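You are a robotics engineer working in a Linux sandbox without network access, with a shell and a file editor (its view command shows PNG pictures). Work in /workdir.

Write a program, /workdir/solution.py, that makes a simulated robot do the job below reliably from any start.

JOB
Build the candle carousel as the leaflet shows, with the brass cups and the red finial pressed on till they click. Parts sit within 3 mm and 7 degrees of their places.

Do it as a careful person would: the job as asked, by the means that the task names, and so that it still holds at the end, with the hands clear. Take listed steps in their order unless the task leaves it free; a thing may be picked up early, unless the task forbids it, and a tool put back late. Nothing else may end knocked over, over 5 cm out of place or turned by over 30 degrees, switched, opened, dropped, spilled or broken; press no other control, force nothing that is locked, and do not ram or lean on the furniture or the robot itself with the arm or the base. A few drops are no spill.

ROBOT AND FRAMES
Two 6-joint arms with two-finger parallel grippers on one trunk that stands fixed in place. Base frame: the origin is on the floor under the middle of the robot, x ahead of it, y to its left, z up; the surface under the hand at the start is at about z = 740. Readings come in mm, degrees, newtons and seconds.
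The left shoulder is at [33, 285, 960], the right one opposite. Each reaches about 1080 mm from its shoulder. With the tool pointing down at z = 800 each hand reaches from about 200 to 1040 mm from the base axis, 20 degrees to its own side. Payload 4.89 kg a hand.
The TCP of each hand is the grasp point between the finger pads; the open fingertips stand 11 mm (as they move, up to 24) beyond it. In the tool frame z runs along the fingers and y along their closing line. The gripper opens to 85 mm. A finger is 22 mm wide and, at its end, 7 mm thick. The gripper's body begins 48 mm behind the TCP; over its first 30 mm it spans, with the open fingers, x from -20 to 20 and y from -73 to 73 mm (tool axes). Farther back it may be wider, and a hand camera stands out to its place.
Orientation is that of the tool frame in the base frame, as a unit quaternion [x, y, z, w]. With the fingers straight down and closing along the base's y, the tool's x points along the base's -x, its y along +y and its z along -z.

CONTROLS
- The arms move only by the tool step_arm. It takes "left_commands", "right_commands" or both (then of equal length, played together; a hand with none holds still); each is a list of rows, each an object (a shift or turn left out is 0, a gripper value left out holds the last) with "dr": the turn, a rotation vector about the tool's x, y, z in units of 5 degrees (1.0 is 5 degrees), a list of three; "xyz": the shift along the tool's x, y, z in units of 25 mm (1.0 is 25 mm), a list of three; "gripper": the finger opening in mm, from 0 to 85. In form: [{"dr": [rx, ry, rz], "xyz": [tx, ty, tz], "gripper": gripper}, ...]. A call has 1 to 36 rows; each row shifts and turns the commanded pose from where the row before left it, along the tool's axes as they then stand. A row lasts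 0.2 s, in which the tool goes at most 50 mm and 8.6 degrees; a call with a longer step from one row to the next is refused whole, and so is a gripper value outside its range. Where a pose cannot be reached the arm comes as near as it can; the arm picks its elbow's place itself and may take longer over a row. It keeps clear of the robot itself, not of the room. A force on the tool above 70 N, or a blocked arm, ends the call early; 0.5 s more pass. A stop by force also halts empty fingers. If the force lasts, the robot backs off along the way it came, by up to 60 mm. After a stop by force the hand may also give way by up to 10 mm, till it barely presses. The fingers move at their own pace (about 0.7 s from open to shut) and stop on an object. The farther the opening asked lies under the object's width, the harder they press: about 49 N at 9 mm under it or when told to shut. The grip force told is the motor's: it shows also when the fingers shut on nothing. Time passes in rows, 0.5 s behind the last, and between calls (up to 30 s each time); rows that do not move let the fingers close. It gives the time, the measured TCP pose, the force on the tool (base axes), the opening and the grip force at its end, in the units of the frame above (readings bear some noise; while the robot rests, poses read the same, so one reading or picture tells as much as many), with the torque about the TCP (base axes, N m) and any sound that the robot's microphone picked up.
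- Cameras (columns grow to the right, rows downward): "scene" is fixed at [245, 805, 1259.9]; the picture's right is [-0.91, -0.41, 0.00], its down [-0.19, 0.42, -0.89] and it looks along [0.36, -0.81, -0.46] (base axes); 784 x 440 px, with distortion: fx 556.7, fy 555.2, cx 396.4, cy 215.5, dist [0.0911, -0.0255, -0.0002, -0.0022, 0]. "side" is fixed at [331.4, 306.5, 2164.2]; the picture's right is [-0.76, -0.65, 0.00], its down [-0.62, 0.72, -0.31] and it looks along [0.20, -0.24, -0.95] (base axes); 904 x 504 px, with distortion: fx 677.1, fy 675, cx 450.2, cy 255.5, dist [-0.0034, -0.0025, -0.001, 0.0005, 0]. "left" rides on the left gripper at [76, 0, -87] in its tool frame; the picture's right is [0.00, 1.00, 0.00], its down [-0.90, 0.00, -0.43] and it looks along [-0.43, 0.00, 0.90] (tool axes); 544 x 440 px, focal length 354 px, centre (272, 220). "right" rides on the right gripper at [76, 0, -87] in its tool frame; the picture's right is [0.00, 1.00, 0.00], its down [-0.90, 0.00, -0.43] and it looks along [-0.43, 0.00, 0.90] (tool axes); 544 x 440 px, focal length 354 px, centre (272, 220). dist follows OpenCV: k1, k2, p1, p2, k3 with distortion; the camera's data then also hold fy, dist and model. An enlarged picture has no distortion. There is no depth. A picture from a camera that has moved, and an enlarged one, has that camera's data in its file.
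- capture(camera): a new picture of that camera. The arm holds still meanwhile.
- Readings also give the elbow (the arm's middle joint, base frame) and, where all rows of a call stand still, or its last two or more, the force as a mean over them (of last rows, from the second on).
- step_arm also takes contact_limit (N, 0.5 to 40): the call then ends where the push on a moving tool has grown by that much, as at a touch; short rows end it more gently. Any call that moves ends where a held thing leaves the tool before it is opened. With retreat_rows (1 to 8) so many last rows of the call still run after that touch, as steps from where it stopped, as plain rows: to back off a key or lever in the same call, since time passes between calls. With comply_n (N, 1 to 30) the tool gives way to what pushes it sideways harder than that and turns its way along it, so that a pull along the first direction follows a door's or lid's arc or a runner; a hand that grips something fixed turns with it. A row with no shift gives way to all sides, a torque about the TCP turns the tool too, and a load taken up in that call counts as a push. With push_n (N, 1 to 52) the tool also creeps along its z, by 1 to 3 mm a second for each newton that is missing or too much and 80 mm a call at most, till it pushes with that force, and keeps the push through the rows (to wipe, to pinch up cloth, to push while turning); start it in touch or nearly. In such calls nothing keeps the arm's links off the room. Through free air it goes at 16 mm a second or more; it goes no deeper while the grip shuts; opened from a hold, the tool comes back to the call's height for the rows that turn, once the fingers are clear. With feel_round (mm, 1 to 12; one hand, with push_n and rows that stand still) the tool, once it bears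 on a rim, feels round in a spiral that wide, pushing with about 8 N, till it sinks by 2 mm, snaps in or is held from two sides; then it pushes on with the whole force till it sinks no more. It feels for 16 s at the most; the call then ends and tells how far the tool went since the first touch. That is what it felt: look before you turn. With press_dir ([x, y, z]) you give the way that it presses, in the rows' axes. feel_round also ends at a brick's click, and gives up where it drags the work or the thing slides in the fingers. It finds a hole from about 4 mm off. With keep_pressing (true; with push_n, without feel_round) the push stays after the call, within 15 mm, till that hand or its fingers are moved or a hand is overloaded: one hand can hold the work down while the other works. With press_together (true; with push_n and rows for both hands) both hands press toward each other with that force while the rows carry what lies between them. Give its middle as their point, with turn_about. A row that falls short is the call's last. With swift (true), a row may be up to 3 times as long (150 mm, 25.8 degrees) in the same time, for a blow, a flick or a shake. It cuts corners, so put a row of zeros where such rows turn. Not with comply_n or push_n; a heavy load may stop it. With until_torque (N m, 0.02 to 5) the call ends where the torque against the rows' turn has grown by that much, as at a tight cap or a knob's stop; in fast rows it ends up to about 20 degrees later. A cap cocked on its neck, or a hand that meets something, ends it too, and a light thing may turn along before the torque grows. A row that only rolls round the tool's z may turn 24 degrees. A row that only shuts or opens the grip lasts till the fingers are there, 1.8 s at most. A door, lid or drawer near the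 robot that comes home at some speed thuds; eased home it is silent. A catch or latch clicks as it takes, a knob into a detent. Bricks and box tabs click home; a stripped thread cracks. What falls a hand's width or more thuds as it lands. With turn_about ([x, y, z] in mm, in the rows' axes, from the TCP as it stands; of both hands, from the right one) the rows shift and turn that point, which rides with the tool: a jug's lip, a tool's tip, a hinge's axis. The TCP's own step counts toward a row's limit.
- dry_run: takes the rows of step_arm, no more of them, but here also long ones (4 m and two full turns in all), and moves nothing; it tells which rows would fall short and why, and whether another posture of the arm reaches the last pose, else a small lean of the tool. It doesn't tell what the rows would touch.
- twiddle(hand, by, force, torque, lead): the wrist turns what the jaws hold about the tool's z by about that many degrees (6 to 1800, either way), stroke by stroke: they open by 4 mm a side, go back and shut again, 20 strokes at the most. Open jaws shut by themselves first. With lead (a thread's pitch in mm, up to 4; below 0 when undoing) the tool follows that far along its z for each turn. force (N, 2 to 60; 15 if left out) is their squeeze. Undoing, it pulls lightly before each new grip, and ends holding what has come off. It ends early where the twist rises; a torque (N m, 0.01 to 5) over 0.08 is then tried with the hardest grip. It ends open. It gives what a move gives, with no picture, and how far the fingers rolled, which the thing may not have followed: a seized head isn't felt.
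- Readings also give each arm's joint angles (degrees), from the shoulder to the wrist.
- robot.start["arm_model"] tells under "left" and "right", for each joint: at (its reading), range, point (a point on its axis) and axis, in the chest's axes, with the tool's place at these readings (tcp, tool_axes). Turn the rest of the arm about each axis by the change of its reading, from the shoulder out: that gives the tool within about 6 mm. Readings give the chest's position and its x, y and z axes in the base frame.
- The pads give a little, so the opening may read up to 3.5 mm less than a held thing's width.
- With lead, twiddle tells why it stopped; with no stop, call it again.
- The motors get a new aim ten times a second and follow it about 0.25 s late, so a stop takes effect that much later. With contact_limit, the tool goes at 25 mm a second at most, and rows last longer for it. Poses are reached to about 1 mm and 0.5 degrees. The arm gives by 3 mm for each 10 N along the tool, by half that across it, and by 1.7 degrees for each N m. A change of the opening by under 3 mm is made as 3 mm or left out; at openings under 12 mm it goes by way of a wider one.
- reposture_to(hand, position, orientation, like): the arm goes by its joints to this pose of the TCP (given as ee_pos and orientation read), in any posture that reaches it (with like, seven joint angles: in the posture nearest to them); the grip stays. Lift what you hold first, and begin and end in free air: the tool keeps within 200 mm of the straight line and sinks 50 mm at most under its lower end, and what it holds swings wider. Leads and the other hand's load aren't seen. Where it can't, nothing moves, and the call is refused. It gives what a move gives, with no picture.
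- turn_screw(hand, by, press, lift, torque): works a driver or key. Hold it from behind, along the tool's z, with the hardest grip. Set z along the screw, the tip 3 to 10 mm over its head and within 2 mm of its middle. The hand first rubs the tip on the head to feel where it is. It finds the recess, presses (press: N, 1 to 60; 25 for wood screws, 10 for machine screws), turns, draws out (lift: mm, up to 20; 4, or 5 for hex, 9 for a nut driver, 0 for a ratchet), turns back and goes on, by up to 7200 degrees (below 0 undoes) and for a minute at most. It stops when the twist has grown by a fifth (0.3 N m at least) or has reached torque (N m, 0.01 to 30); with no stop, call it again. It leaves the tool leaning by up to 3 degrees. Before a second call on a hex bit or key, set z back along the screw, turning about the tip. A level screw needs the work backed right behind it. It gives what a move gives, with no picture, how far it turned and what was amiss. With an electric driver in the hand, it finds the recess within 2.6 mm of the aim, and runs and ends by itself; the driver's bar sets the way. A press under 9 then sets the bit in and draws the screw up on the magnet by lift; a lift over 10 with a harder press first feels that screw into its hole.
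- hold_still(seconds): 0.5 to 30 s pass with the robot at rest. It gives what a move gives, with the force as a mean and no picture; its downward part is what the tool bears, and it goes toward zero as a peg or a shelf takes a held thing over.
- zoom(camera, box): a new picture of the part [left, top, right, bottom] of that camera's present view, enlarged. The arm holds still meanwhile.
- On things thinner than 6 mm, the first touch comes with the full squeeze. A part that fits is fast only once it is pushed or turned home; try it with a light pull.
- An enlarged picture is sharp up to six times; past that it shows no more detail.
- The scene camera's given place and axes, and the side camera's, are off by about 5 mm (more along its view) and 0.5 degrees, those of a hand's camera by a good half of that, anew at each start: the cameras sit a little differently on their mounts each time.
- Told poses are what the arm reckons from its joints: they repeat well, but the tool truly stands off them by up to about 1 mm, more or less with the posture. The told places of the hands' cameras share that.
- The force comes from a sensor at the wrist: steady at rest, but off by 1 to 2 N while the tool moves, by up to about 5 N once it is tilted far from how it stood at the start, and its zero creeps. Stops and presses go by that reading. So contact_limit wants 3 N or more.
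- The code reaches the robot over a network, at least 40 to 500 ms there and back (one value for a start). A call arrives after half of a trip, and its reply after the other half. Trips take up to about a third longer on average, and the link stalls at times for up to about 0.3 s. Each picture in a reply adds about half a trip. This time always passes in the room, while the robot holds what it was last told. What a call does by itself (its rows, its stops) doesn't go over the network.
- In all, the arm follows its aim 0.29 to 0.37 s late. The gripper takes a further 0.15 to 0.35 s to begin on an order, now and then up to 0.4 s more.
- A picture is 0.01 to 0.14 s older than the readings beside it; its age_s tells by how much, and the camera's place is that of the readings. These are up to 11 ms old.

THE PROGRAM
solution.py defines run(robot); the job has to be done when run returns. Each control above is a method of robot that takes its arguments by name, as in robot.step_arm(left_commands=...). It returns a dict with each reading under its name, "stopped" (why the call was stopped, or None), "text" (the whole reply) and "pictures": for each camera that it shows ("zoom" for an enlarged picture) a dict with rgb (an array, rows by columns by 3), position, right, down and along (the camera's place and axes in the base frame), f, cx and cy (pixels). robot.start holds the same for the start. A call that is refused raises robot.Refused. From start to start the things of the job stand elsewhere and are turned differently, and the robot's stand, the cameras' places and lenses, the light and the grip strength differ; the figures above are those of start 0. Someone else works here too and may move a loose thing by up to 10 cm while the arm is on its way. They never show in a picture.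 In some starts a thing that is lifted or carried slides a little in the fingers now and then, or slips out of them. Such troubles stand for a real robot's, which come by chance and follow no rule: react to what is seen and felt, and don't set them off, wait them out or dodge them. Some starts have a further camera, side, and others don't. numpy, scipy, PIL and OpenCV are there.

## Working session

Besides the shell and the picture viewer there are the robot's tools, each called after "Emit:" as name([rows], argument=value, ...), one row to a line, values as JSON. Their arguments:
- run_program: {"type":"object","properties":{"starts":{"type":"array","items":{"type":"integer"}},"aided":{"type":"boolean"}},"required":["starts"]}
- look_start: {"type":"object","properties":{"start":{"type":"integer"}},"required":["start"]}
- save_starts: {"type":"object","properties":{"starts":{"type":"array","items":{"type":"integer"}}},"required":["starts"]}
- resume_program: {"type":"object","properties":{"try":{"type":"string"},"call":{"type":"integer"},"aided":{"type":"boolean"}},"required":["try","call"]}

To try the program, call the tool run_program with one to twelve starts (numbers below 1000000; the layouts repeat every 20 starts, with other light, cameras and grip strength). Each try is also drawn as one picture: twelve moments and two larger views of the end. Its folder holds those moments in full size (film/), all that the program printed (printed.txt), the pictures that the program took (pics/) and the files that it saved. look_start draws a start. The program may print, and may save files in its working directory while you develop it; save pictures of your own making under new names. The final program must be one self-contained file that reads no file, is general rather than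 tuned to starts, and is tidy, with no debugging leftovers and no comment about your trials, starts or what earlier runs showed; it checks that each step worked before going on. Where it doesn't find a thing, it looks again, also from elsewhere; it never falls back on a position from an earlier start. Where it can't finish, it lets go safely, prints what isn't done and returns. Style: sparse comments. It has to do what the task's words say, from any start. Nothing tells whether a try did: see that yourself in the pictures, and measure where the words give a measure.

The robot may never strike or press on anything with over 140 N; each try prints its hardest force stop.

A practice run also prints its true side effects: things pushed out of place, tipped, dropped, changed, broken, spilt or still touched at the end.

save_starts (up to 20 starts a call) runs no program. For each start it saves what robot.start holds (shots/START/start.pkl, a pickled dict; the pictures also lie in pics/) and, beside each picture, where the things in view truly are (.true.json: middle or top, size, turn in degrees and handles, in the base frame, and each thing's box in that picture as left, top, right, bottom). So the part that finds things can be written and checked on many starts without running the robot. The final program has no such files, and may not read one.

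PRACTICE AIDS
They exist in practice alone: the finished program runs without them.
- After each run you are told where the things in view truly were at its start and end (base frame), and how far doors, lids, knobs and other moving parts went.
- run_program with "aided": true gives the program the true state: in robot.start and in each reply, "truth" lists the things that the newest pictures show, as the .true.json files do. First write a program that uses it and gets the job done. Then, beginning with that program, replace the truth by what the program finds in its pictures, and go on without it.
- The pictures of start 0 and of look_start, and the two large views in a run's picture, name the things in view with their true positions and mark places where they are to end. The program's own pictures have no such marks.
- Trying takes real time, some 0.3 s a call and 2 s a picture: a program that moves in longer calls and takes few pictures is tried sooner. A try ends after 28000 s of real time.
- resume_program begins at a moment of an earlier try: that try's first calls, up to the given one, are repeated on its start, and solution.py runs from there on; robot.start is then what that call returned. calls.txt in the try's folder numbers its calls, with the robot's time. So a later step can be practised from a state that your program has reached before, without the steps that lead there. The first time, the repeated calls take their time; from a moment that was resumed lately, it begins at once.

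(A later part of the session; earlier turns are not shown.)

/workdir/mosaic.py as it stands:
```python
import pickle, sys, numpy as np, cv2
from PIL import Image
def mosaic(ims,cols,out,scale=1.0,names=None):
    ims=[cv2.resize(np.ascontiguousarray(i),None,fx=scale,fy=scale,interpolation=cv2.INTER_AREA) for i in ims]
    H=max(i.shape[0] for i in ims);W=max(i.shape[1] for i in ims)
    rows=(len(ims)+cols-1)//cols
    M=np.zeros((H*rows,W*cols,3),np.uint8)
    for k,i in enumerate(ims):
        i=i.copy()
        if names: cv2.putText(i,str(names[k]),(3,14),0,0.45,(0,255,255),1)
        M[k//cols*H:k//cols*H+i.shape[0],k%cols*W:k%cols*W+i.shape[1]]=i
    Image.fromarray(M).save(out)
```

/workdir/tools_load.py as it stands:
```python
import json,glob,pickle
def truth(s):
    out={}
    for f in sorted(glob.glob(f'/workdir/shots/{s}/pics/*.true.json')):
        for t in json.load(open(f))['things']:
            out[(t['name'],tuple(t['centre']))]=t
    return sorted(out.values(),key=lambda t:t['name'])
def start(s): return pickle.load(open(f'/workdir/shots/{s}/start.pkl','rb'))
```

```bash
cd /workdir; cat src/d_vision.py src/e_measure.py
```

```text
# ---------------------------------------------------------------- vision

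FOCAL, WIDTH, HEIGHT = 354.0, 544, 440
EDGE_CONTRAST = 0.03
GREY = (-0.5, -0.7), (-0.05, -0.09), (0.05, 0.08)
COLOURS = {  # lowest tints, highest tints, softness
    "red": ((0.4, -0.5), (3, 1), (0.3, 0.2)),
    "green": ((-3, -0.2), (-0.4, 1), (0.3, 0.2)),
    "brass": ((-0.12, 0.38), (0.4, 3), (0.1, 0.2)),
    "pine": ((-0.04, 0.065), (0.22, 0.48), (0.04, 0.07)),
    "white": GREY, "steel": GREY}


def camera_pose(picture):
    u, _, vt = np.linalg.svd(np.stack([picture[k] for k in ("right", "down", "along")], 1))
    return frame(u @ vt, picture["position"])


class View:
    """One picture of a hand's camera, with the table's top at z = 0."""

    def __init__(self, picture, arm, gap):
        self.picture, self.arm, self.gap, self.rgb = picture, arm, gap, picture["rgb"]
        self.f, self.middle = picture["f"], np.array([picture["cx"], picture["cy"]]) - 0.5
        self.holding = [(arm.load.kind.solids, arm.held)] if arm.load else []
        self.calibrate(arm.mount, arm.level)

    def calibrate(self, mount, level):
        """mount is the camera's true pose in its told one, level the table's told height."""
        told = shift(z=-level) @ camera_pose(self.picture)
        self.tool, self.pose = told @ inverse(CAMERA_ON_TOOL), told @ mount
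        self.gripper = (finger_solids(round(self.gap)), self.tool)
        self.load = [(solids, self.tool @ held) for solids, held in self.holding]
        return self

    @property
    def eye(self):
        return self.pose[:3, 3]

    @property
    def projection(self):
        lens = np.array([[self.f, 0, self.middle[0]], [0, self.f, self.middle[1]], [0, 0, 1]])
        return lens @ inverse(self.pose)[:3]

    def pixels(self, points):
        q = carry(inverse(self.pose), points)
        return self.f * q[..., :2] / np.maximum(q[..., 2:], 1.0) + self.middle

    def on_level(self, uv, z):
        """The points at height z that these pixels show."""
        rays = np.c_[(uv - self.middle) / self.f, np.ones(len(uv))] @ self.pose[:3, :3].T
        return self.eye + rays * (z - self.eye[2]) / rays[:, 2:]

    def inside(self, uv, margin=3):
        return np.all((uv > margin) & (uv < np.array(self.rgb.shape[1::-1]) - 1 - margin), -1)

    def scale(self, point):
        """Pixels to the millimetre at that point."""
        return self.f / max(carry(inverse(self.pose), point)[2], 1.0)

    def sample(self, image, uv):
        uv = np.asarray(uv, np.float32)
        return cv2.remap(image, uv[..., 0], uv[..., 1], cv2.INTER_LINEAR,
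                         borderMode=cv2.BORDER_REPLICATE)

    @cached_property
    def opponent(self):
        """Brightness and two stressed colour differences."""
        mix = np.array([[1 / 3, 1 / 3, 1 / 3], [1.3, -1.3, 0], [0.6, 0.6, -1.2]], np.float32)
        return cv2.GaussianBlur(self.rgb.astype(np.float32) @ mix.T, (0, 0), 0.9)

    @cached_property
    def tints(self):
        """Red over green and green over blue, measured against the table's own."""
        logs = np.log(cv2.GaussianBlur(self.rgb.astype(np.float32), (0, 0), 0.8) + 12)
        tints = logs[..., :2] - logs[..., 1:]
        uv = self.pixels(np.mgrid[350:800:10, -350:450:10, 0:1].reshape(3, -1).T)
        u, v = uv[self.inside(uv)].astype(int).T
        return tints - np.median(tints[v, u][self.unmasked([self.gripper])[v, u] > 0], 0)

    def coloured(self, colour):
        """How well each pixel matches a colour, 0 to 1."""
        low, high, soft = np.array(COLOURS[colour], np.float32)
        return np.clip(np.minimum(self.tints - low, high - self.tints) / soft + 0.5, 0, 1).prod(2)

    def unmasked(self, bodies):
        """1 where a pixel shows none of the bodies."""
        mask = np.ones(self.rgb.shape[:2], np.float32)
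        for solids, pose in bodies:
            for solid in solids:
                corners = cv2.convexHull(self.pixels(carry(pose, solid.corners)).round().astype(np.int32))
                cv2.fillConvexPoly(mask, corners, 0)
        return cv2.erode(mask, np.ones((5, 5)))

    @lru_cache(maxsize=32)
    def edge_maps(self, shrink):
        """Edge strength, 0 to 1, for eight directions of the normal."""
        image = cv2.resize(self.opponent, None, fx=1 / shrink, fy=1 / shrink,
                           interpolation=cv2.INTER_AREA)
        level = cv2.GaussianBlur(image[..., 0], (0, 0), 2)[..., None] + 25
        gx, gy = (cv2.Scharr(image, -1, *order) / (32 * level) for order in ((1, 0), (0, 1)))
        across = [np.linalg.norm(gx * np.cos(a) + gy * np.sin(a), axis=2).astype(np.float32)
                  for a in np.arange(8) * np.pi / 8]
        maps = [np.maximum(across[k] - across[k - 4], 0) ** 2 for k in range(8)]
        return [cv2.GaussianBlur(m / (m + (1.3 * EDGE_CONTRAST) ** 2), (0, 0), 0.7) for m in maps]

    def trace(self, solids, pose, others=(), spacing=5.0):
        """The visible edges of a body: their rows, pixels, normals and rim flags."""
        eye = carry(inverse(pose), self.eye)
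        step = spacing / self.scale(carry(pose, solids[0].centre))
        rows = np.concatenate([solid.outline(eye, step) for solid in solids])
        rows = rows[self.inside(self.pixels(carry(pose, rows[:, :3])))]
        lifted = carry(pose, rows[:, :3] + 0.1 * rows[:, 6:9])
        rows = rows[~hidden(lifted, self.eye, [(solids, pose), self.gripper, *others])]
        uv = self.pixels(carry(pose, rows[:, :3]))
        along = unit(self.pixels(carry(pose, rows[:, :3] + 0.01 * rows[:, 3:6])) - uv)
        return rows, uv, along[:, ::-1] * [1, -1], rows[:, 9] > 0

    def nearest_edges(self, uv, normals, reach):
        """For each pixel, the offset along its normal of the best edge, and its strength."""
        steps = np.arange(-int(2 * reach) - 3, int(2 * reach) + 4) / 2
        line = uv[:, None] + normals[:, None] * steps[:, None]
        side = (normals[:, ::-1] * [1.5, -1.5])[:, None]
        colours = sum(self.sample(self.opponent, line + k * side) for k in (-1, 0, 1)) / 3
        slope = np.linalg.norm(colours[:, 2:] - colours[:, :-2], axis=2)
        slope /= colours[..., 0].mean(1, keepdims=True) + 25
        before, here, after, steps = slope[:, :-2], slope[:, 1:-1], slope[:, 2:], steps[2:-2]
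        strength = here ** 2 / (here ** 2 + EDGE_CONTRAST ** 2) * ((here >= before) & (here > after))
        best = np.arange(len(uv)), np.argmax(strength * np.exp(-(steps / reach) ** 2), 1)
        bend = np.minimum(before - 2 * here + after, -1e-9)[best]
        return steps[best[1]] + np.clip((before - after)[best] / bend, -1, 1) / 4, strength[best]

    def best_shift(self, uv, normals, rim, reach):
        """The shift in pixels that lays an outline best on the picture's edges."""
        shrink = 2 if reach > 12 else 1
        scores = shift_scores(self.edge_maps(shrink), (uv + 0.5) / shrink - 0.5, normals, rim,
                              int(np.ceil(reach / shrink)))
        peak = np.unravel_index(scores.argmax(), scores.shape)
        return (np.array(peak[::-1]) - len(scores) // 2) * shrink


def shift_scores(maps, uv, normals, rim, reach):
    scores = np.zeros((2 * reach + 1, 2 * reach + 1), np.float32)
    bins = np.round(np.arctan2(normals[:, 1], normals[:, 0]) * 8 / np.pi).astype(int) % 8
    weights = np.where(rim, 1.0, 0.6)
    height, width = maps[0].shape
    for (u, v), k, weight in zip(np.round(uv).astype(int) - reach, bins, weights):
        left, top = max(u, 0), max(v, 0)
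        right, bottom = min(u + 2 * reach + 1, width), min(v + 2 * reach + 1, height)
        if left < right and top < bottom:
            scores[top - v:bottom - v, left - u:right - u] += weight * maps[k][top:bottom, left:right]
    return scores / max(weights.sum(), 1)


@dataclass
class Fit:
    x: np.ndarray
    spread: np.ndarray
    support: float
    count: int


def fit_edges(scene, x, prior, reaches=(6, 4, 2.5, 2)):
    """Refines parameters x; scene(x) lists (view, solids, pose, other bodies).

    Outlines may swell a little all round, so that blur isn't taken for nearness.
    """
    x, weight = np.array(x, float), 1 / np.r_[prior, 0.08] ** 2
    for reach in reaches:
        items = scene(x)
        rows, uv, normals, rim = zip(*(view.trace(*body) for view, *body in items))
        if sum(map(len, rows)) < 12:
            return Fit(x, np.array(prior, float), 0.0, 0)
        found = [item[0].nearest_edges(a, b, reach) for item, a, b in zip(items, uv, normals) if len(a)]
        offsets, strength = (np.concatenate(column) for column in zip(*found))
        uv, normals, rim = (np.concatenate(column) for column in (uv, normals, rim))
        slopes = []
        for *nudge, swell in np.eye(len(x) + 1) * 0.02:
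            nudged = [view.pixels(carry(pose, r[:, :3] + swell * r[:, 9:] * r[:, 6:9]))
                      for (view, _, pose, _), r in zip(scene(x + nudge), rows)]
            slopes.append(np.sum((np.concatenate(nudged) - uv) * normals, 1) / 0.02)
        slopes, change = np.array(slopes), np.zeros(len(x) + 1)
        kind = np.where(rim, 1.0, 0.6)
        for _ in range(8):
            miss = offsets - change @ slopes
            trust = 0.25 * kind * strength / (1 + (miss / (0.35 * reach)) ** 2) ** 2
            normal = (slopes * trust) @ slopes.T + np.diag(weight)
            change = np.linalg.solve(normal, (slopes * trust) @ offsets - weight * np.r_[x, 0])
        x = x + change[:-1]
    support = np.sum(kind * strength * (np.abs(miss) < 1.5)) / kind.sum()
    return Fit(x, np.sqrt(np.diag(np.linalg.inv(normal)))[:-1], float(support), len(miss))


def fit_body(views, solids, posed, prior, search, others=()):
    """Fits posed(x) to the views, first trying shifts of up to search mm in the first."""
    x, view = np.zeros(len(prior)), views[0]
    rows, uv, normals, rim = view.trace(solids, posed(x), others)
    if search and len(rows) >= 12:
        points = rows[:, :3]
        reach = min(search * view.scale(carry(posed(x), points.mean(0))), 160)
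        wanted = view.best_shift(uv, normals, rim, reach)
        slopes = np.array([(view.pixels(carry(posed(nudge), points)) - uv).ravel() / 0.02
                           for nudge in np.eye(len(x)) * 0.02])
        x = np.linalg.solve(slopes @ slopes.T / len(points) + np.diag(4 / np.square(prior)),
                            slopes @ np.tile(wanted, len(points)) / len(points))
    return fit_edges(lambda x: [(v, solids, posed(x), others) for v in views], x, prior)


# ---------------------------------------------------------------- measuring

def nudged(pose, x):
    """The pose shifted by x[:3] and turned about its origin by x[3:], in base axes."""
    return spun(moved(pose, x[:3]), *x[3:6])


def outline_score(view, solids, pose, others, reach=1):
    _, uv, normals, rim = view.trace(solids, pose, others, spacing=2.0)
    return float(shift_scores(view.edge_maps(1), uv, normals, rim, reach).max()) * len(uv) / (len(uv) + 10)


def best_turn(views, kind, pose, others=()):
    """The pose turned about its own axis so that pegs or blades match the pictures."""
    marks = kind.solids[-3:] if kind.period == 120 else kind.solids[1:]
    poses = [pose @ turn(z=a) for a in np.arange(-kind.period / 2, kind.period / 2, 200 / kind.radius)]
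    return max(poses, key=lambda p: sum(outline_score(view, marks, p, others) for view in views))


def measure(views, kind, pose, others=(), search=0.0, height=0.7, tilt=0.1, spin=None):
    """Refines a part's pose; height, tilt and spin say how unsure these are."""
    if spin is None:
        spin = 3.0 if kind.period else 0.01
    prior = [5, 5, height, tilt, tilt, spin]
    fit = fit_body(views, kind.solids, lambda x: nudged(pose, x), prior, search, others)
    return nudged(pose, fit.x), fit


def grain(view, points):
    """The wood's grain at a grid of points, evened out for light."""
    image = np.log(view.sample(view.opponent, view.pixels(points))[..., 0] + 10)
    return cv2.GaussianBlur(image, (0, 0), 1) - cv2.GaussianBlur(image, (0, 0), 6)


def patch_offset(patch, area):
    """Where a patch lies in a larger area, from its middle; None if that is unclear."""
    scores = cv2.matchTemplate(area, patch, cv2.TM_CCOEFF_NORMED)
    row, column = np.unravel_index(scores[1:-1, 1:-1].argmax(), np.subtract(scores.shape, 2))
    s = scores[row:row + 3, column:column + 3]
    twist = (s[2, 2] + s[0, 0] - s[0, 2] - s[2, 0]) / 4
    bend = -np.array([[s[1] @ [1, -2, 1], twist], [twist, s[:, 1] @ [1, -2, 1]]])
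    if s[1, 1] < 0.7 or np.linalg.eigvalsh(bend)[0] < 0.001:
        return None
    slope = np.array([s[1, 2] - s[1, 0], s[2, 1] - s[0, 1]]) / 2
    return np.array([column, row]) + 1 - len(scores) // 2 + np.linalg.solve(bend, slope)


def camera_mount(views, base):
    """How the camera sits on the hand, such that all views agree on the base's grain; or None."""
    steps = np.arange(-200, 201) / 2
    grid = carry(base, np.stack([*np.meshgrid(steps, steps), np.full((401, 401), BASE_TOP)], -1))
    spots = [(i, j) for i in range(75, 326, 25) for j in range(75, 326, 25)
             if 60 < np.hypot(i - 200, j - 200) < 132]

    def mounted(x):
        return [view.calibrate(frame(turn(*x[3:])[:3, :3], x[:3]), view.arm.level) for view in views]

    def misses(x):
        places = np.array([view.on_level(uv, BASE_TOP) for view, uv in zip(mounted(x), pixels)])
        return (places - places.mean(0))[..., :2].ravel()

    x = np.zeros(6)
    for reach in (44, 24):
        images, matches = [grain(view, grid) for view in mounted(x)], []
        for i, j in spots:
            offsets = [patch_offset(images[0][i - 20:i + 21, j - 20:j + 21],
                                    image[i - reach:i + reach + 1, j - reach:j + reach + 1]) for image in images]
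            if all(offset is not None for offset in offsets):
                matches.append([view.pixels(grid[i, j] + base[:3, :2] @ offset / 2)
                                for view, offset in zip(views, offsets)])
        if len(matches) < 8:
            return None
        pixels = np.swapaxes(matches, 0, 1)
        x = least_squares(misses, x, loss="soft_l1", f_scale=0.2).x
    return frame(turn(*x[3:])[:3, :3], x[:3]) if np.median(np.abs(misses(x))) < 0.3 else None
```

```bash
cd /workdir; cat src/f_arm.py src/g_bench.py src/h_find.py
```

```text
# ---------------------------------------------------------------- arms

DOWN = frame(np.diag([-1.0, 1.0, -1.0]))
TABLE = 740.0
NEAREST_WRIST = 200.0
STILL = {"xyz": [0, 0, 0]}


class Trouble(Exception):
    """A step went wrong in a way that a fresh look and another try may mend."""


def pointing(position, yaw):
    return shift(*position) @ turn(z=yaw) @ DOWN


def rotation_vector(matrix):
    return Rotation.from_matrix(matrix[:3, :3]).as_rotvec(degrees=True)


def lean_of(axis):
    """The rotation vector that tips the vertical onto the axis."""
    return unit(np.cross(UP, axis)) * angle_between(UP, axis)


def lean_and_yaw(tool):
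    lean = lean_of(-tool[:3, 2])
    return lean, heading(-(turn(*-lean) @ tool)[:3, 0])


class Chain:
    """The arm's kinematics, without its dummy joint."""

    USED = [0, 1, 3, 4, 5, 6]

    def __init__(self, model, chest):
        self.home, self.limits, points, axes = (np.array(model[key], float)[self.USED]
                                                for key in ("at", "range", "point", "axis"))
        self.points, self.axes = carry(chest, points), unit(axes @ chest[:3, :3].T)
        u, _, vt = np.linalg.svd(np.array(model["tool_axes"]).T)
        self.tool = chest @ frame(u @ vt, model["tcp"])

    def forward(self, q):
        turns = Rotation.from_rotvec(self.axes * (q - self.home)[:, None], degrees=True).as_matrix()
        pose, points, axes = np.eye(4), [], []
        for point, axis, rotation in zip(self.points, self.axes, turns):
            points.append(carry(pose, point))
            axes.append(pose[:3, :3] @ axis)
            pose = pose @ frame(rotation, point - rotation @ point)
        return pose @ self.tool, np.array(points), np.array(axes)

    def solve(self, goal, q):
        """Joint angles near q that reach the goal with room to spare, or None."""
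        for _ in range(25):
            pose, points, axes = self.forward(q)
            error = np.r_[(goal - pose)[:3, 3] / 300, np.radians(rotation_vector(goal @ inverse(pose)))]
            if np.abs(error).max() < 2e-3:
                spare = np.minimum(q - self.limits[:, 0], self.limits[:, 1] - q)
                bent = q[2] > 16 and abs(np.sin(np.radians(q[4]))) > 0.3
                return q if spare.min() > 4 and bent else None
            jacobian = np.c_[np.cross(axes, pose[:3, 3] - points) / 300, axes]
            step = jacobian @ np.linalg.solve(jacobian.T @ jacobian + 1e-4 * np.eye(6), error)
            q = q + np.degrees(step * min(1, 0.5 / np.abs(step).max()))
        return None


class Arm:
    """Poses are kept in the frame of the camera's told pose, which the pictures share."""

    def __init__(self, robot, side):
        start = robot.start
        self.robot, self.side, self.reply = robot, side, start
        chest = frame(np.array(start["chest axes"]).T, start["chest position"])
        self.chain = Chain(start["arm_model"][side], shift(z=-TABLE) @ chest)
        self.mount, self.level, self.bias = np.eye(4), TABLE, -TABLE * UP
        self.aim = self.tool
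        self.home = self.tool, np.array(self.reading("joint angles"))[Chain.USED]
        self.load, self.held, self.looks = None, None, 0

    def reading(self, name):
        return self.reply[f"{self.side}_{name}"]

    @property
    def tool(self):
        return frame(Rotation.from_quat(self.reading("orientation")).as_matrix(),
                     self.reading("ee_pos") + self.bias)

    @property
    def gap(self):
        return float(np.clip(self.reading("finger_gap"), 0, 85))

    @property
    def force(self):
        return np.array(self.reply.get(f"{self.side}_mean force", self.reading("force")))

    def outward(self, tool):
        """The yaw at which the wrist is in the middle of its turn."""
        offset = tool[:2, 3] - self.chain.points[0, :2]
        aside = np.degrees(np.arcsin(min(1, 135 / np.linalg.norm(offset))))
        return heading(offset) + aside * np.sign(self.chain.points[0, 1])

    def between(self, start, goal, fractions):
        """Poses on the straight way, turning the way round that the wrist can."""
        ends = []
        for tool in (start, goal):
            lean, yaw = lean_and_yaw(tool)
            ends.append(np.r_[tool[:3, 3], lean, self.outward(tool) + wrap(yaw - self.outward(tool))])
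        a, b = ends
        return [spun(pointing(v[:3], v[6]), *v[3:6]) for v in a + np.outer(fractions, b - a)]

    def leg(self, start, goal, pace=40.0, eased=True):
        poses = [start] + self.between(start, goal, np.arange(1, 5) / 4)
        swing = sum(np.linalg.norm(rotation_vector(a.T @ b)) for a, b in zip(poses, poses[1:]))
        length = max(np.linalg.norm((goal - start)[:3, 3]) / pace, swing / 7.5)
        count = max(1, int(np.ceil(length * (1.5 if eased else 1))))
        s = np.arange(1, count + 1) / count
        return self.between(start, goal, s * s * (3 - 2 * s) if eased else s)

    def links(self, tool):
        """Points along the forearm and the wrist at this pose, or None if it is out of reach."""
        start, q = self.home
        for pose in self.between(start, tool, (0.35, 0.7, 1)):
            q = self.chain.solve(pose, q)
            if q is None:
                return None
        joints = self.chain.forward(q)[1][2:]
        if joints[1:, 0].min() < NEAREST_WRIST:
            return None
        return np.concatenate([np.linspace(a, b, count) for a, b, count in zip(joints, joints[1:], (14, 5, 4))])

    def within_reach(self, tool):
        """The pose, drawn toward the shoulder if it is too far out."""
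        inward = unit((self.chain.points[0] - tool[:3, 3]) * [1, 1, 0])
        poses = (moved(tool, inward * way) for way in range(0, 160, 10))
        return next((pose for pose in poses if self.links(pose) is not None), tool)

    def send(self, rows, **options):
        self.reply = self.robot.step_arm(**{f"{self.side}_commands": rows}, **options)
        return self.reply["stopped"]

    def rows(self, poses):
        steps = [inverse(a) @ b for a, b in zip([self.aim] + poses, poses)]
        return [{"xyz": (step[:3, 3] / 25).tolist(), "dr": (rotation_vector(step) / 5).tolist()}
                for step in steps]

    def follow(self, poses, gap=None, **options):
        """Runs through the poses; gives why it was stopped, or None."""
        for first in range(0, len(poses), 36):
            rows = self.rows(poses[first:first + 36])
            if gap is not None:
                rows[0]["gripper"] = float(gap)
            stopped = self.send(rows, **options)
            self.aim = self.tool if stopped else poses[first:first + 36][-1]
            if stopped:
                return stopped
        return None

    def move(self, *waypoints, gap=None, pace=40.0, rest=2):
        poses = []
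        for start, goal in zip((self.aim, *waypoints), waypoints):
            if np.abs(goal - start).max() > 1e-3:
                poses += self.leg(start, goal, pace) + [goal]
        stopped = self.follow(poses + [waypoints[-1]] * max(rest, not poses), gap)
        miss = np.linalg.norm((self.tool - self.aim)[:3, 3])
        if stopped or miss > 6:
            self.aim = self.tool
            raise Trouble(f"the {self.side} arm did not get there ({stopped or f'{miss:.0f} mm off'})")
        if rest:
            self.aim, = self.between(self.aim, self.tool, [0.3])

    def sink(self, depth, limit, pace):
        """Goes straight down, pace mm a row; tells whether it was stopped on the way."""
        start = self.aim
        stopped = self.follow(self.leg(start, raised(start, -depth), pace, eased=False), contact_limit=limit)
        if stopped:
            self.aim = raised(start, (self.aim - start)[2, 3])
        return bool(stopped)

    def press(self, force):
        """Pushes down in steps, yielding sideways, then eases off; tells whether something snapped home."""
        snapped = False
        for _ in range(14):
            push = self.force
            if snapped or push[2] > force:
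                break
            goal = moved(self.aim, [*(0.1 * push[:2]), -min(4, 0.4 * (force - push[2]) + 0.5)])
            if self.follow([goal] * 4):
                break
            snapped = "snap" in self.reply.get("heard", "")
        self.follow(self.leg(self.aim, raised(self.aim, (self.tool - self.aim)[2, 3]), 6))
        return snapped

    def grip(self, gap):
        self.send([{**STILL, "gripper": float(np.clip(gap, 0, 85))}, STILL, STILL])

    def look(self, centre=None, size=None):
        """A picture; enlarged, if given a point and the size in mm to show round it."""
        if centre is None:
            picture = self.robot.capture(camera=self.side)["pictures"][self.side]
        else:
            x, y, depth = carry(inverse(self.tool @ CAMERA_ON_TOOL @ self.mount), centre)
            full = np.array([WIDTH, HEIGHT])
            half = full / 2 * np.clip(size * FOCAL / depth / HEIGHT, 1 / 6, 1)
            middle = np.clip(full / 2 + np.array([x, y]) * FOCAL / depth, half, full - half)
            frame_box = np.r_[middle - half, middle + half].tolist()
            picture = self.robot.zoom(camera=self.side, box=frame_box)["pictures"]["zoom"]
        view = View(picture, self, self.gap)
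        self.looks += 1
        self.rebase((view.tool - self.tool)[:3, 3] / self.looks)
        return view

    def rebase(self, change):
        self.bias, self.aim = self.bias + change, moved(self.aim, change)
# ---------------------------------------------------------------- the bench

ROOMY = 25.0


@dataclass(eq=False)
class Thing:
    """local is its pose on its host, or on the table if it has none."""
    kind: Kind
    local: np.ndarray
    host: "Thing" = None

    @property
    def pose(self):
        return self.host.pose @ self.local if self.host else self.local

    @pose.setter
    def pose(self, pose):
        self.local = inverse(self.host.pose) @ pose if self.host else pose

    @property
    def upright(self):
        return self.pose[2, 2] > 0.97

    @property
    def cloud(self):
        return carry(self.pose, self.kind.cloud)


class Space:
    """Tells how much room an arm has among the given things."""

    def __init__(self, arm, things):
        self.arm = arm
        self.tree = KDTree(np.concatenate([[(0, 0, -1000)]] + [thing.cloud for thing in things]),
                           balanced_tree=False)

    def distance(self, points, limit):
        return min(self.tree.query(points, distance_upper_bound=limit)[0].min(), limit)

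    def room(self, tools, gap, loaded=False):
        """The least clearance over the poses, up to ROOMY; negative if one can't be taken."""
        hand, least = hand_cloud(round(gap)), ROOMY
        if loaded and self.arm.load:
            hand = np.r_[hand, carry(self.arm.held, self.arm.load.kind.cloud[::3])]
        for tool in tools:
            links, points = self.arm.links(tool), carry(tool, hand)
            if links is None or points[:, 2].min() < 1 or points[hand[:, 2] < -30, 2].min() < 8:
                return -1.0
            least = min(least, self.distance(points, ROOMY), self.distance(links, ROOMY + 55) - 55,
                        links[:, 2].min() - 55)
            if least < 2:
                break
        return least

    def route(self, goal, gap):
        """Waypoints to the goal, crossing at the lowest height that has room."""
        arm, best = self.arm, (0.0, None)
        enough = min(ROOMY, *(self.room([end], gap, True) for end in (arm.aim, goal))) - 2
        for height in np.arange(max(arm.aim[2, 3], goal[2, 3]), 480, 25):
            tops = [arm.within_reach(moved(end, UP * (height - end[2, 3]))) for end in (arm.aim, goal)]
            rising, crossing, sinking = (arm.leg(a, b, 20, eased=False)
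                                         for a, b in zip([arm.aim, *tops], [*tops, goal]))
            across = self.room(crossing, gap, True)
            if across > best[0] and self.room(rising + sinking, gap, True) >= min(enough, 8):
                best = across, [*tops, goal]
            if best[0] >= ROOMY:
                break
        if best[1] is None:
            raise Trouble(f"the {arm.side} arm has no clear way")
        return best[1]
# ---------------------------------------------------------------- finding

CELL, CORNER, CELLS = 4.0, np.array([220.0, -620.0]), (220, 380)


def colour_score(views, maps, points):
    """For each cell of the table, how much of the points shows the colour if set down there."""
    sums = np.zeros((*CELLS[::-1], 2), np.float32)
    for view, image in zip(views, maps):
        for x, y, z in points + [*CORNER, 0]:
            plane = view.projection @ [[CELL, 0, x], [0, CELL, y], [0, 0, z], [0, 0, 1]]
            sums += cv2.warpPerspective(image, plane, CELLS, flags=cv2.INTER_LINEAR | cv2.WARP_INVERSE_MAP)
    return sums[..., 0] / (sums[..., 1] + 0.25 * len(points))


def candidates(views, kind, stances, known, count):
    """The likeliest poses by colour alone, each with its score."""
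    main, maps = kind.solids[0], []
    alike = [([solid for solid in thing.kind.solids
               if thing.kind is LEAFLET or COLOURS.get(solid.colour) is COLOURS[main.colour]], thing.pose)
             for thing in known]
    for view in views:
        free = view.unmasked([view.gripper, *view.load, *alike])
        maps.append(np.dstack([view.coloured(main.colour) * free, free]))
    skin = main.surface(main.radius / 8)
    skin = skin[np.random.default_rng(0).permutation(len(skin))]
    scores = []
    for stance in stances:
        points, normals = carry(stance, skin[:, :3]), skin[:, 3:] @ stance[:3, :3].T
        inner = (points - 2.5 * normals)[normals[:, 2] > -0.5][:24]
        outer = (points + (8 + main.radius / 4) * unit(normals * [1, 1, 0]))[np.abs(normals[:, 2]) < 0.8][:12]
        scores.append(colour_score(views, maps, inner) - 0.5 * colour_score(views, maps, outer))
    best, which = np.max(scores, 0), np.argmax(scores, 0)
    for _ in range(count):
        row, column = np.unravel_index(best.argmax(), best.shape)
        if best[row, column] < 0.15:
            return
        yield moved(stances[which[row, column]], [*(CORNER + CELL * np.array([column, row])), 0]), best[row, column]
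        cv2.circle(best, (int(column), int(row)), int((main.radius / 2 + 10) / CELL), 0, -1)


def examine(views, kind, pose, others):
    """The pose fitted to the views that show it, and how well their edges bear it out."""
    shown = {view: len(view.trace(kind.solids, pose, others)[0]) / view.scale(pose[:3, 3]) for view in views}
    views = [view for view in sorted(views, key=shown.get, reverse=True)[:3] if shown[view] > 8]
    if not views:
        return pose, 0.0
    unsure = dict(height=1.5, spin=8)
    if pose[2, 2] < 0.9:
        middle, unsure = carry(pose, UP * kind.height / 2), dict(height=1.5, spin=15, tilt=3)
        poses = [shift(*middle) @ turn(z=a) @ shift(*-middle) @ pose for a in range(0, 360, 15)]
        pose = max(poses, key=lambda p: sum(outline_score(view, kind.solids, p, others, 3) for view in views))
    pose, fit = measure(views, kind, pose, others, search=4 + kind.radius / 8, **unsure)
    if kind.period in (45, 120):
        pose, fit = measure(views, kind, best_turn(views, kind, pose, others), others, height=1.5)
    return pose, fit.support


def overlaps(thing, known):
    """Whether the thing would stand in another one."""
    middle = carry(thing.pose, [thing.kind.solids[0].centre])
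    inside = [other for other in known if other.kind.radius > 50 and other.kind is not BLOCK]
    return (hidden(middle, middle[0] + 60 * UP, [(other.kind.solids[:2], other.pose) for other in inside])[0]
            or any(np.linalg.norm(carry(other.pose, other.kind.solids[0].centre) - middle) < 18
                   for other in known if other.kind.radius < 50))


def stances(kind, anyhow):
    """The poses to try at each place; with anyhow, also those of a thing that has fallen."""
    if kind.period == 180:
        return [turn(z=yaw) for yaw in range(0, 180, 15)]
    levels = (0, BASE_TOP) if anyhow and kind.width else (0,)
    poses = [shift(z=level) for level in levels] + [shift(z=6)] * (kind is CANDLE)
    if kind is FINIAL or anyhow and kind.lies:
        poses += [kind.resting(kind.lies, yaw, level) for yaw in range(0, 360, 20) for level in levels]
    return poses


def find(views, kind, count, known, anyhow=False):
    """Up to count more things of a kind."""
    others, matches, found = [(thing.kind.solids, thing.pose) for thing in known], [], []
    for pose, colour in candidates(views, kind, stances(kind, anyhow), known, count + 8):
        if sum(score > 0.5 for score, _ in matches) < count and not overlaps(Thing(kind, pose), known):
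            pose, support = examine(views, kind, pose, others)
            matches.append((support * colour, Thing(kind, pose)))
            matches[-1][1].rest = support, colour
    for score, thing in sorted(matches, key=lambda match: -match[0]):
        if score > (0.33 if kind.width else 0.22) and len(found) < count and not overlaps(thing, known + found):
            found.append(thing)
    find.matches = matches
    return found
```

```bash
cd /workdir; cat src/i_task.py; cat dev/overlay.py; cat dev/lib.py; cat dev/show.sh
```

```text
# ---------------------------------------------------------------- the job

OPENING = 16.0
SQUEEZE = 10.0
CONTENTS = [(LEAFLET, 2), (BASE, 1), (FAN, 1), (TURNTABLE, 1), (CANDLE, 3), (BLOCK, 1), (TREE, 3), (CUP, 3),
            (FINIAL, 1), (COLUMN, 1), (BEARING, 1), (CLOCK, 1), (DOME, 1)]


def viewpoint(point, distance, yaw, lean=0.0):
    """The tool's pose from which the camera has the point in the middle of its picture."""
    tool = turn(z=yaw) @ turn(y=lean) @ DOWN
    return moved(tool, point - carry(tool @ CAMERA_ON_TOOL, (0, 0, distance)))


class Builder:
    def __init__(self, robot):
        self.arms = [Arm(robot, side) for side in ("left", "right")]
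        self.things, self.busy, self.views, self.surveys = [], list(self.arms), [], 0

    def every(self, kind):
        return [thing for thing in self.things if thing.kind is kind]

    def bodies(self, *without):
        return [(thing.kind.solids, thing.pose) for thing in self.things if thing not in without]

    def space(self, arm, *without):
        return Space(arm, [thing for thing in self.things if thing not in without])

    def note(self, *what):
        pass

    # ------------------------------------------------------------ getting about

    def park(self, arm):
        side = np.sign(arm.chain.points[0, 1])
        self.go(arm, pointing((400, side * 560, 340), side * 20))
        self.busy.remove(arm)

    def use(self, arm):
        for other in [other for other in self.busy if other is not arm]:
            self.park(other)
        self.busy = [arm]

    def go(self, arm, goal, gap=None):
        route = self.space(arm).route(goal, max(arm.gap, gap or 0))
        arm.move(*route, gap=gap, pace=25 if arm.load else 40)

    # ------------------------------------------------------------ looking

    def survey(self):
        """Looks over the table from above, each time from other places."""
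        aside = np.array([(0, 0), (-40, 60), (30, -60), (-20, -110)][self.surveys % 4])
        self.surveys, self.views = self.surveys + 1, []
        rounds = {"left": [(560, 130), (790, 130), (790, 420), (560, 420)], "right": [(560, -200), (790, -200)]}
        for arm in sorted(self.arms, key=lambda arm: arm not in self.busy):
            self.use(arm)
            for spot in rounds[arm.side] + aside:
                pose = viewpoint(np.r_[spot, 0], 485, 0, 15)
                self.go(arm, arm.within_reach(pose), None if arm.load else 85)
                self.views.append(arm.look())
        self.recognise()

    def recognise(self):
        """Lists anew what the last survey shows; what has been fitted stays with the base."""
        views = [view.calibrate(view.arm.mount, view.arm.level) for view in self.views]
        known, fitted = [], [thing for thing in self.things if thing.host]
        held = [arm.load.kind for arm in self.arms if arm.load]
        for kind, count in CONTENTS:
            count -= held.count(kind) + sum(thing.kind is kind for thing in fitted)
            found = find(views, kind, count, known) if count else []
            self.note("find", kind, count, found)
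            if len(found) < count and kind.width:
                found += find(views, kind, count - len(found), known + found, anyhow=True)
                self.note("find", kind, count, found)
            if kind is BASE and self.every(BASE):
                base, = self.every(BASE)
                if found:
                    twist = wrap(heading(found[0].pose[:3, 0]) - heading(base.pose[:3, 0]), 120)
                    base.pose = spun(moved(base.pose, (found[0].pose - base.pose)[:3, 3]), z=twist)
                found = [base] + fitted
            known += found
        self.things = known

    def inspect(self, arm, thing, size=None, **unsure):
        """Looks at a thing from where the arm is and refines its pose."""
        kind = thing.kind
        size = size or max(2 * kind.radius, 0.8 * kind.height) + 50
        view = arm.look(carry(thing.pose, UP * kind.height / 2), size)
        pose, fit = measure([view], kind, thing.pose, self.bodies(thing) + view.load, **unsure)
        self.note("inspect", thing, pose, fit, view)
        if fit.support < 0.45:
            raise Trouble(f"the {kind.name} is not where it was")
        thing.pose = pose
        return fit

    def calibrate(self, arm):
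        """Feels the base's height, then finds how the camera sits from several views of it."""
        self.use(arm)
        base, = self.every(BASE)
        ahead = arm.outward(base.pose)
        self.go(arm, viewpoint(carry(base.pose, UP * BASE_TOP), 300, ahead), 85)
        self.inspect(arm, base, search=20, height=5)
        base.pose = raised(base.pose, -base.pose[2, 3])
        top = carry(base.pose, UP * BASE_TOP)

        spots = [carry(base.pose @ turn(z=60) @ seat, UP * finger_reach(0)) for seat in thirds(52, BASE_TOP)]
        spot = min(spots, key=lambda spot: np.linalg.norm(spot - arm.chain.points[0]))
        touch = pointing(spot, ahead + wrap(heading(spot - top) - ahead, 180))
        self.go(arm, raised(touch, 20), 0)
        if not arm.sink(35, 4, 2):
            raise Trouble("the base's top wasn't felt")
        arm.press(3)
        rise = (arm.tool - touch)[2, 3]
        arm.level += rise
        arm.rebase(-rise * UP)
        arm.move(raised(arm.aim, 50), rest=0)

        views, space = [], self.space(arm)
        for distance, yaw, lean in ((400, 0, 0), (260, 0, 0), (260, -115, 0), (260, 115, 0),
                                    (330, 0, -22), (330, 0, 22)):
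            poses = (viewpoint(top, distance + more, ahead + yaw + twist, lean)
                     for more in (0, 50, -30) for twist in (0, -25, 25))
            pose = next((pose for pose in poses if space.room([pose], 85) >= ROOMY), None)
            if pose is not None:
                self.go(arm, pose, 85)
                views.append(arm.look(top, 235))
        mount = camera_mount(views, base.pose) if len(views) >= 4 else None
        if mount is None:
            raise Trouble("the views of the base don't agree")
        arm.mount = mount
        base.pose, fit = measure(views, BASE, base.pose, self.bodies(base), search=8, height=0.01)
        self.note("calibrated", arm, rise, mount, len(views), fit)

    # ------------------------------------------------------------ taking up and putting down

    def grips(self, thing):
        """Sets of tool poses that grip the thing, the best set first."""
        kind, pose = thing.kind, thing.pose
        reach = finger_reach(kind.width)
        if thing.upright:
            tips = carry(pose, UP * kind.tips)
            yaws = heading(pose[:3, 0]) + np.arange(22.5, 360, 45) if kind is FAN else np.arange(0, 360, 15)
            for leans in ((0,), (-15, 15)):
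                yield [shift(*tips) @ turn(z=yaw) @ turn(y=lean) @ shift(z=reach + abs(lean) / 5) @ DOWN
                       for yaw in yaws for lean in leans]
        else:
            point, yaw = carry(pose, UP * 12.5), heading(pose[:3, 2])
            for leans in ((30, 35), (0,)):
                yield [shift(*point) @ turn(z=yaw) @ turn(y=lean) @ turn(z=flip) @ shift(z=reach - 3) @ DOWN
                       for lean in leans for flip in (0, 180)]

    def choose(self, things, seat):
        """The arm, the thing and the grip on it, in the thing's frame, that leave the most room."""
        options = []
        for arm in self.arms:
            delivers = arm.links(pointing(seat[:3, 3] + 100 * UP, arm.outward(seat))) is not None
            for thing in things:
                space, gap = self.space(arm, thing), thing.kind.width + OPENING
                far = np.linalg.norm((thing.pose[:3, 3] - arm.chain.points[0])[:2])
                for rank, grips in enumerate(self.grips(thing)):
                    count = len(options)
                    for grip in grips:
                        room = space.room([grip, raised(grip, 25), self.hover(thing, grip)], gap)
                        twist = abs(wrap(lean_and_yaw(grip)[1] - arm.outward(grip)))
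                        worth = min(room, 15) - 12 * rank - 30 * (not delivers) - far / 100 - twist / 60
                        if room > 3:
                            options.append((worth, arm, thing, inverse(thing.pose) @ grip))
                    if len(options) > count:
                        break
        if not options:
            raise Trouble(f"there is no room to grip the {things[0].kind.name}")
        return max(options, key=lambda option: option[0])[1:]

    def hover(self, thing, grip):
        lowest = carry(grip, hand_cloud(round(thing.kind.width)))[:, 2].min()
        return raised(grip, thing.cloud[:, 2].max() + 15 - lowest)

    def take(self, arm, thing, grip):
        kind = thing.kind
        unsure = {} if thing.upright else dict(tilt=1.5, spin=8)
        self.use(arm)
        self.go(arm, self.hover(thing, thing.pose @ grip), kind.width + OPENING)
        self.inspect(arm, thing, search=12, **unsure)
        arm.move(self.hover(thing, thing.pose @ grip), rest=0)
        if arm.sink((arm.aim - thing.pose @ grip)[2, 3], 5, 5):
            raise Trouble(f"the fingers met something at the {kind.name}")
        arm.grip(kind.width - SQUEEZE)
        if not -4.5 < arm.gap - kind.width < 2:
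            raise Trouble(f"the {kind.name} is not between the fingers")
        self.inspect(arm, thing, **unsure)
        self.things.remove(thing)
        arm.load, arm.held = thing, inverse(arm.tool) @ thing.pose
        arm.move(raised(arm.aim, 25), pace=8, rest=0)

    def let_go(self, arm):
        thing, arm.load = arm.load, None
        thing.pose = arm.tool @ arm.held
        self.things.append(thing)
        arm.grip(thing.kind.width + OPENING)
        arm.move(self.hover(thing, arm.aim), pace=12)

    def check_hold(self, arm):
        """Looks how the load sits in the fingers; tells whether it has slid."""
        kind, held = arm.load.kind, arm.held
        view = arm.look(carry(arm.tool @ held, UP * kind.height / 2), max(2 * kind.radius, 0.8 * kind.height) + 40)

        def slid(x):
            return shift(x[0], x[3], x[1]) @ turn(y=x[2]) @ held

        fit = fit_body([view], kind.solids, lambda x: view.tool @ slid(x), [3, 3, 4, 0.3], 8, self.bodies())
        self.note("hold", arm, fit, view)
        if fit.support < 0.45:
            raise Trouble(f"the {kind.name} is askew in the fingers")
        if np.all(np.abs(fit.x) < 0.5 + 2 * fit.spread):
            return False
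        arm.held = slid(fit.x)
        return True

    def free_spots(self):
        places = [thing.pose[:2, 3] for thing in self.things if thing.kind.width or thing.kind in (BASE, BLOCK)]
        self.places = np.r_[getattr(self, "places", np.zeros((0, 2))), places]
        planes = ConvexHull(self.places).equations
        grid = np.mgrid[380:800:40, -400:500:40, 0:1].reshape(3, -1).T
        return grid[(grid[:, :2] @ planes[:, :2].T + planes[:, 2]).max(1) < 40]

    def set_down(self, arm):
        """Stands the load on a free spot, or lays it there if the grip doesn't allow that."""
        kind, space, options = arm.load.kind, self.space(arm), []
        stance = np.eye(4) if arm.held[2, 2] < -0.4 else kind.resting(kind.lies, 0)
        if stance[2, 2] < 0.9:
            rolls = [stance @ turn(z=roll) for roll in range(360)]
            stance = min(rolls, key=lambda pose: (pose @ inverse(arm.held))[2, 2])
        for spot in self.free_spots():
            free = space.distance([spot + 20 * UP], 130 + kind.radius) - kind.radius
            reach = max(np.linalg.norm((spot - other.chain.points[0])[:2]) for other in self.arms)
            for yaw in range(0, 360, 30) if free > 50 else ():
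                tool = shift(*spot) @ turn(z=yaw) @ stance @ inverse(arm.held)
                twist = abs(wrap(lean_and_yaw(tool)[1] - arm.outward(tool)))
                options.append((free / 4 - apart(tool, arm.aim) / 30 - max(reach - 800, 0) / 10 - twist / 30, tool))
        tools = (tool for _, tool in sorted(options, key=lambda option: -option[0]))
        tool = next((tool for tool in tools if space.room([tool, raised(tool, 50)], kind.width + OPENING) > 15), None)
        if tool is None:
            raise Trouble(f"there is no room to put the {kind.name} down")
        place = tool @ arm.held
        self.go(arm, raised(tool, 15))
        if self.check_hold(arm):
            arm.move(raised(place @ inverse(arm.held), 15))
        arm.sink(20, 4, 1.2)
        self.note("down", arm, tool)
        self.let_go(arm)

    # ------------------------------------------------------------ fitting

    def fit(self, arm, host, seat):
        thing, kind, space = arm.load, arm.load.kind, self.space(arm)
        base, = self.every(BASE)

        def goal(yaw):
            return host.pose @ seat @ turn(z=yaw) @ inverse(arm.held)

        def lookout(yaw):
            tool = raised(goal(yaw), max(kind.lead + 60, 110 - kind.tips))
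            return tool @ shift(x=-40 if kind.radius < 30 else -55)

        def worth(yaw):
            room = min(space.room([raised(goal(yaw), z) for z in (0, 30, 60)], kind.width + OPENING),
                       space.room([lookout(yaw)], kind.width, True) * 2)
            return min(room, 15) - abs(wrap(lean_and_yaw(goal(yaw))[1] - arm.outward(goal(yaw)))) / 40

        def short():
            return (arm.tool - goal(yaw))[2, 3]

        yaw = max(np.arange(0, 360, kind.period or 15), key=worth)
        self.go(arm, lookout(yaw))
        self.inspect(arm, base, search=10, height=0.2)
        if host is not base:
            self.inspect(arm, host, search=4, height=0.2)
        self.check_hold(arm)
        for aside in ((0, 0), (1.5, 0), (-1.5, 0), (0, 1.5), (0, -1.5), (3, 0), (-3, 0)):
            self.go(arm, raised(goal(yaw), kind.lead + 8) @ shift(*aside))
            if self.check_hold(arm):
                arm.move(raised(goal(yaw), kind.lead + 8) @ shift(*aside))
            arm.sink(kind.lead + 11, 4, 1.5)
            self.note("crept", arm, goal(yaw))
            snapped = arm.press(8)
            self.note("pressed", arm, goal(yaw))
            if short() < kind.lead - 3:
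                break
            arm.move(raised(arm.aim, 10), pace=5, rest=0)
        else:
            raise Trouble(f"the {kind.name} does not go on")
        if kind.clicks and not snapped:
            snapped = arm.press(55)
            self.note("pressed", arm, goal(yaw))
        self.let_go(arm)
        thing.host, thing.local = host, seat
        self.inspect(arm, thing, height=0.2)

    def add(self, kind, host, seat):
        for _ in range(12):
            try:
                arm = next((arm for arm in self.arms if arm.load), None)
                if arm is None:
                    loose = [thing for thing in self.every(kind) if not thing.host]
                    if not loose:
                        raise Trouble(f"no loose {kind.name} is in sight")
                    arm, thing, grip = self.choose(loose, host.pose @ seat)
                    self.take(arm, thing, grip)
                if arm.held[2, 2] < -0.99:
                    return self.fit(arm, host, seat)
                self.set_down(arm)
            except Trouble as trouble:
                self.note("TROUBLE", trouble)
                self.recover()
        raise Trouble(f"the {kind.name} is not fitted")

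    def recover(self):
        for arm in self.busy:
            arm.send([STILL] * 3)
            if arm.load and arm.gap < arm.load.kind.width - 5:
                arm.load = None
            if not arm.load and arm.tool[2, 3] < 200:
                arm.grip(arm.gap + OPENING)
            arm.move(arm.within_reach(raised(arm.aim, 40)), pace=10, rest=0)
        self.survey()

    def build(self):
        self.survey()
        self.free_spots()
        for arm in self.arms[::-1]:
            self.calibrate(arm)
        self.recognise()
        for kind, _ in STEPS:
            for host in self.every(kind.host):
                for seat in kind.seats:
                    self.add(kind, host, seat)
        self.park(self.busy[0])


def run(robot):
    Builder(robot).build()


# ================================================================ development overlay
import pickle, time, traceback
np.set_printoptions(suppress=True, precision=2, linewidth=200)
NAMES={'carousel base':BASE,'steel bearing':BEARING,'white turntable':TURNTABLE,'wooden fir tree':TREE,'brass candle cup':CUP,'small red candle':CANDLE,'turned column':COLUMN,'fan wheel':FAN,'red finial':FINIAL,'candle block':BLOCK,'clear dome':DOME,'clock head':CLOCK,'carousel leaflet':LEAFLET}
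LOG={'views':[],'notes':[],'truth':[]}
OUT=open('log.txt','w')
def say(*a): print(*a,file=OUT,flush=True)
def true_pose(t):
    k=NAMES[t['name']]; c=np.array(t['centre'])-[0,0,740]
    if k is FINIAL and t['tilt']>45: return shift(*c)@turn(z=t['yaw']+180)@turn(y=t['tilt'])@shift(z=-17.5)
    return shift(c[0],c[1],t['foot_top_z'][0]-740)@turn(z=t['yaw']+{BASE:90,TURNTABLE:30}.get(k,0))
class Spy:
    def __init__(self, robot):
        self.robot, self.start, self.Refused, self.n, self.truth = robot, robot.start, robot.Refused, 0, list(robot.start.get('truth', []))
    def __getattr__(self, name):
        def call(**kw):
            self.n += 1
            r = getattr(self.robot, name)(**kw)
            if r.get('truth'): self.truth = r['truth']; LOG['truth'].append((self.n, r['truth']))
            if name == 'step_arm':
                side = 'left' if 'left_commands' in kw else 'right'
                opts = {k: v for k, v in kw.items() if 'commands' not in k}
                extra = {k: v for k, v in r.items() if k not in ('text', 'pictures', 'truth', 'stopped', 'time_s') and not k.startswith(('left', 'right', 'chest'))}
                say(f"  #{self.n} t={r['time_s']} {side[0]} {len(kw[side + '_commands'])}r", opts or '', r[side + '_ee_pos'], 'F', r.get(side + '_mean force', r[side + '_force']), 'g', r[side + '_finger_gap'], (r['stopped'] or '').replace('the force on the tool changed by as much as was asked','TOUCH').split('; the commanded pose now')[0], extra or '')
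                if opts.get('push_n') or r['stopped']: LOG['notes'].append((self.n, r['text']))
            return r
        return call
_look = Arm.look
def look(self, *a, **k):
    v = _look(self, *a, **k)
    LOG['views'].append(dict(n=self.robot.n, side=self.side, gap=v.gap, picture=v.picture, mount=self.mount, level=self.level,
        things=[(t.kind.name, t.pose, bool(t.host)) for t in B.things], load=self.load and (self.load.kind.name, self.held)))
    if not a: LOG['views'][-1]['tag'] = 'survey'
    return v
Arm.look = look
def nearest_truth(kind, pose):
    ts = [t for t in B.arms[0].robot.truth if NAMES.get(t['name']) is kind]
    if not ts: return ''
    c = carry(pose, UP * {CANDLE: 35}.get(kind, kind.height / 2))
    t = min(ts, key=lambda t: np.linalg.norm(np.array(t['centre']) - [0, 0, 740] - c))
    return f"| true-est {np.array(t['centre']) - [0, 0, 740] - c} tilt {t['tilt']}"
def note(self, what, *a):
    n = self.arms[0].robot.n
    if what == 'inspect':
        thing, pose, fit, view = a
        say(f"#{n} inspect {thing.kind.name} at {pose[:3,3]} x={fit.x} s={fit.support:.2f} n={fit.count}", nearest_truth(thing.kind, pose))
    elif what == 'hold':
        arm, fit, view = a
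        say(f"#{n} hold {arm.load.kind.name} x={fit.x} sd={fit.spread} s={fit.support:.2f} n={fit.count} held={arm.held[:3,3]}", nearest_truth(arm.load.kind, view.tool @ arm.held))
    elif what == 'calibrated':
        arm, rise, mount, count, fit = a
        say(f"#{n} calibrated {arm.side} rise={rise:.2f} mount={mount[:3,3]} {rotation_vector(mount)} views={count} s={fit.support:.2f}")
    elif what in ('crept', 'pressed', 'down'):
        arm, goal = a
        say(f"#{n} {what} off={(arm.tool - goal)[:3,3]} F={arm.force}")
    elif what == 'find':
        kind, count, found = a
        if count: say(f"#{n} find {kind.name} {len(found)}/{count}", *[f"[{t.rest[0]:.2f} {t.rest[1]:.2f} {t.pose[:3,3].round()} {angle_between(t.pose[:3,2],UP):.0f}]" + '*' * (t in found) for _, t in sorted(find.matches, key=lambda m: -m[0])[:count + 1]])
    elif what == 'TROUBLE':
        say(f"#{n}", what, *a); print(f"#{n}", *a)
    else: say(f"#{n}", what, *a)
Builder.note = note
def run(robot):
    global B
    t0 = time.process_time()
    B = Builder(Spy(robot))
    try: B.build()
    except Exception: traceback.print_exc(file=OUT); print(traceback.format_exc()[-160:])
    say('cpu', round(time.process_time() - t0), 'pictures', len(LOG['views'])); OUT.close()
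    pickle.dump(LOG, open('log.pkl', 'wb'))
import pickle,sys,glob,types,time
sys.path.insert(0,'/workdir')
from mosaic import mosaic
exec(compile(''.join(open(f).read() for f in sorted(glob.glob('/workdir/src/[a-y]_*.py'))),'/workdir/v/all.py','exec'))
open('/workdir/v/all.py','w').write(''.join(open(f).read() for f in sorted(glob.glob('/workdir/src/[a-y]_*.py'))))
np.set_printoptions(suppress=True,precision=2,linewidth=170)
def fake(side,mount=np.eye(4),level=740.): return types.SimpleNamespace(side=side,mount=mount,level=level,load=None)
def draw(v,bodies,others=(),gamma=0.75):
    im=(255*(v.rgb/255.)**gamma).astype(np.uint8)
    for solids,pose in bodies:
        p,uv,n,rim=v.trace(solids,pose,others)
        for a,r in zip(uv,rim): cv2.circle(im,tuple(np.round(a*16).astype(int)),10,(0,255,255) if r else (255,0,255),-1,cv2.LINE_AA,4)
    return im
from tools_load import truth,start
NAMES={'carousel base':BASE,'steel bearing':BEARING,'white turntable':TURNTABLE,'wooden fir tree':TREE,'brass candle cup':CUP,'small red candle':CANDLE,'turned column':COLUMN,'fan wheel':FAN,'red finial':FINIAL,'candle block':BLOCK,'clear dome':DOME,'clock head':CLOCK,'carousel leaflet':LEAFLET}
def true_pose(t):
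    k=NAMES[t['name']]; c=np.array(t['centre'])-[0,0,740]
    if k is LEAFLET: return shift(c[0]-96.5,c[1],0)
    if k is CLOCK: return shift(c[0],c[1],0)
    if k is FINIAL and t['tilt']>45: return shift(*c)@turn(z=t['yaw']+180)@turn(y=t['tilt'])@shift(z=-17.5)
    return shift(c[0],c[1],t['foot_top_z'][0]-740)@turn(z=t['yaw']+{BASE:90,TURNTABLE:30}.get(k,0))
def load(run):
    d=glob.glob(f'/workdir/runs/{int(run):03d}_*')[0]
    return pickle.load(open(d+'/log.pkl','rb'))
def view_of(d,mount=None,level=None):
    return View(d['picture'],fake(d['side'],d['mount'] if mount is None else mount,d['level'] if level is None else level),d['gap'])
KINDS={k.name:k for k in (BASE,BEARING,TURNTABLE,TREE,CUP,CANDLE,COLUMN,FAN,FINIAL,BLOCK,LEAFLET,DOME,CLOCK)}
#!/bin/bash
# show.sh rundir from to [all]
awk -v a=$2 -v b=$3 -v all=$4 '{ if (match($0,/#[0-9]+/)) { n=substr($0,RSTART+1,RLENGTH-1)+0; if (n>=a && n<=b && (all!="" || substr($0,1,1)=="#")) print substr($0,1,210) } }' /workdir/runs/$1/log.txt
```

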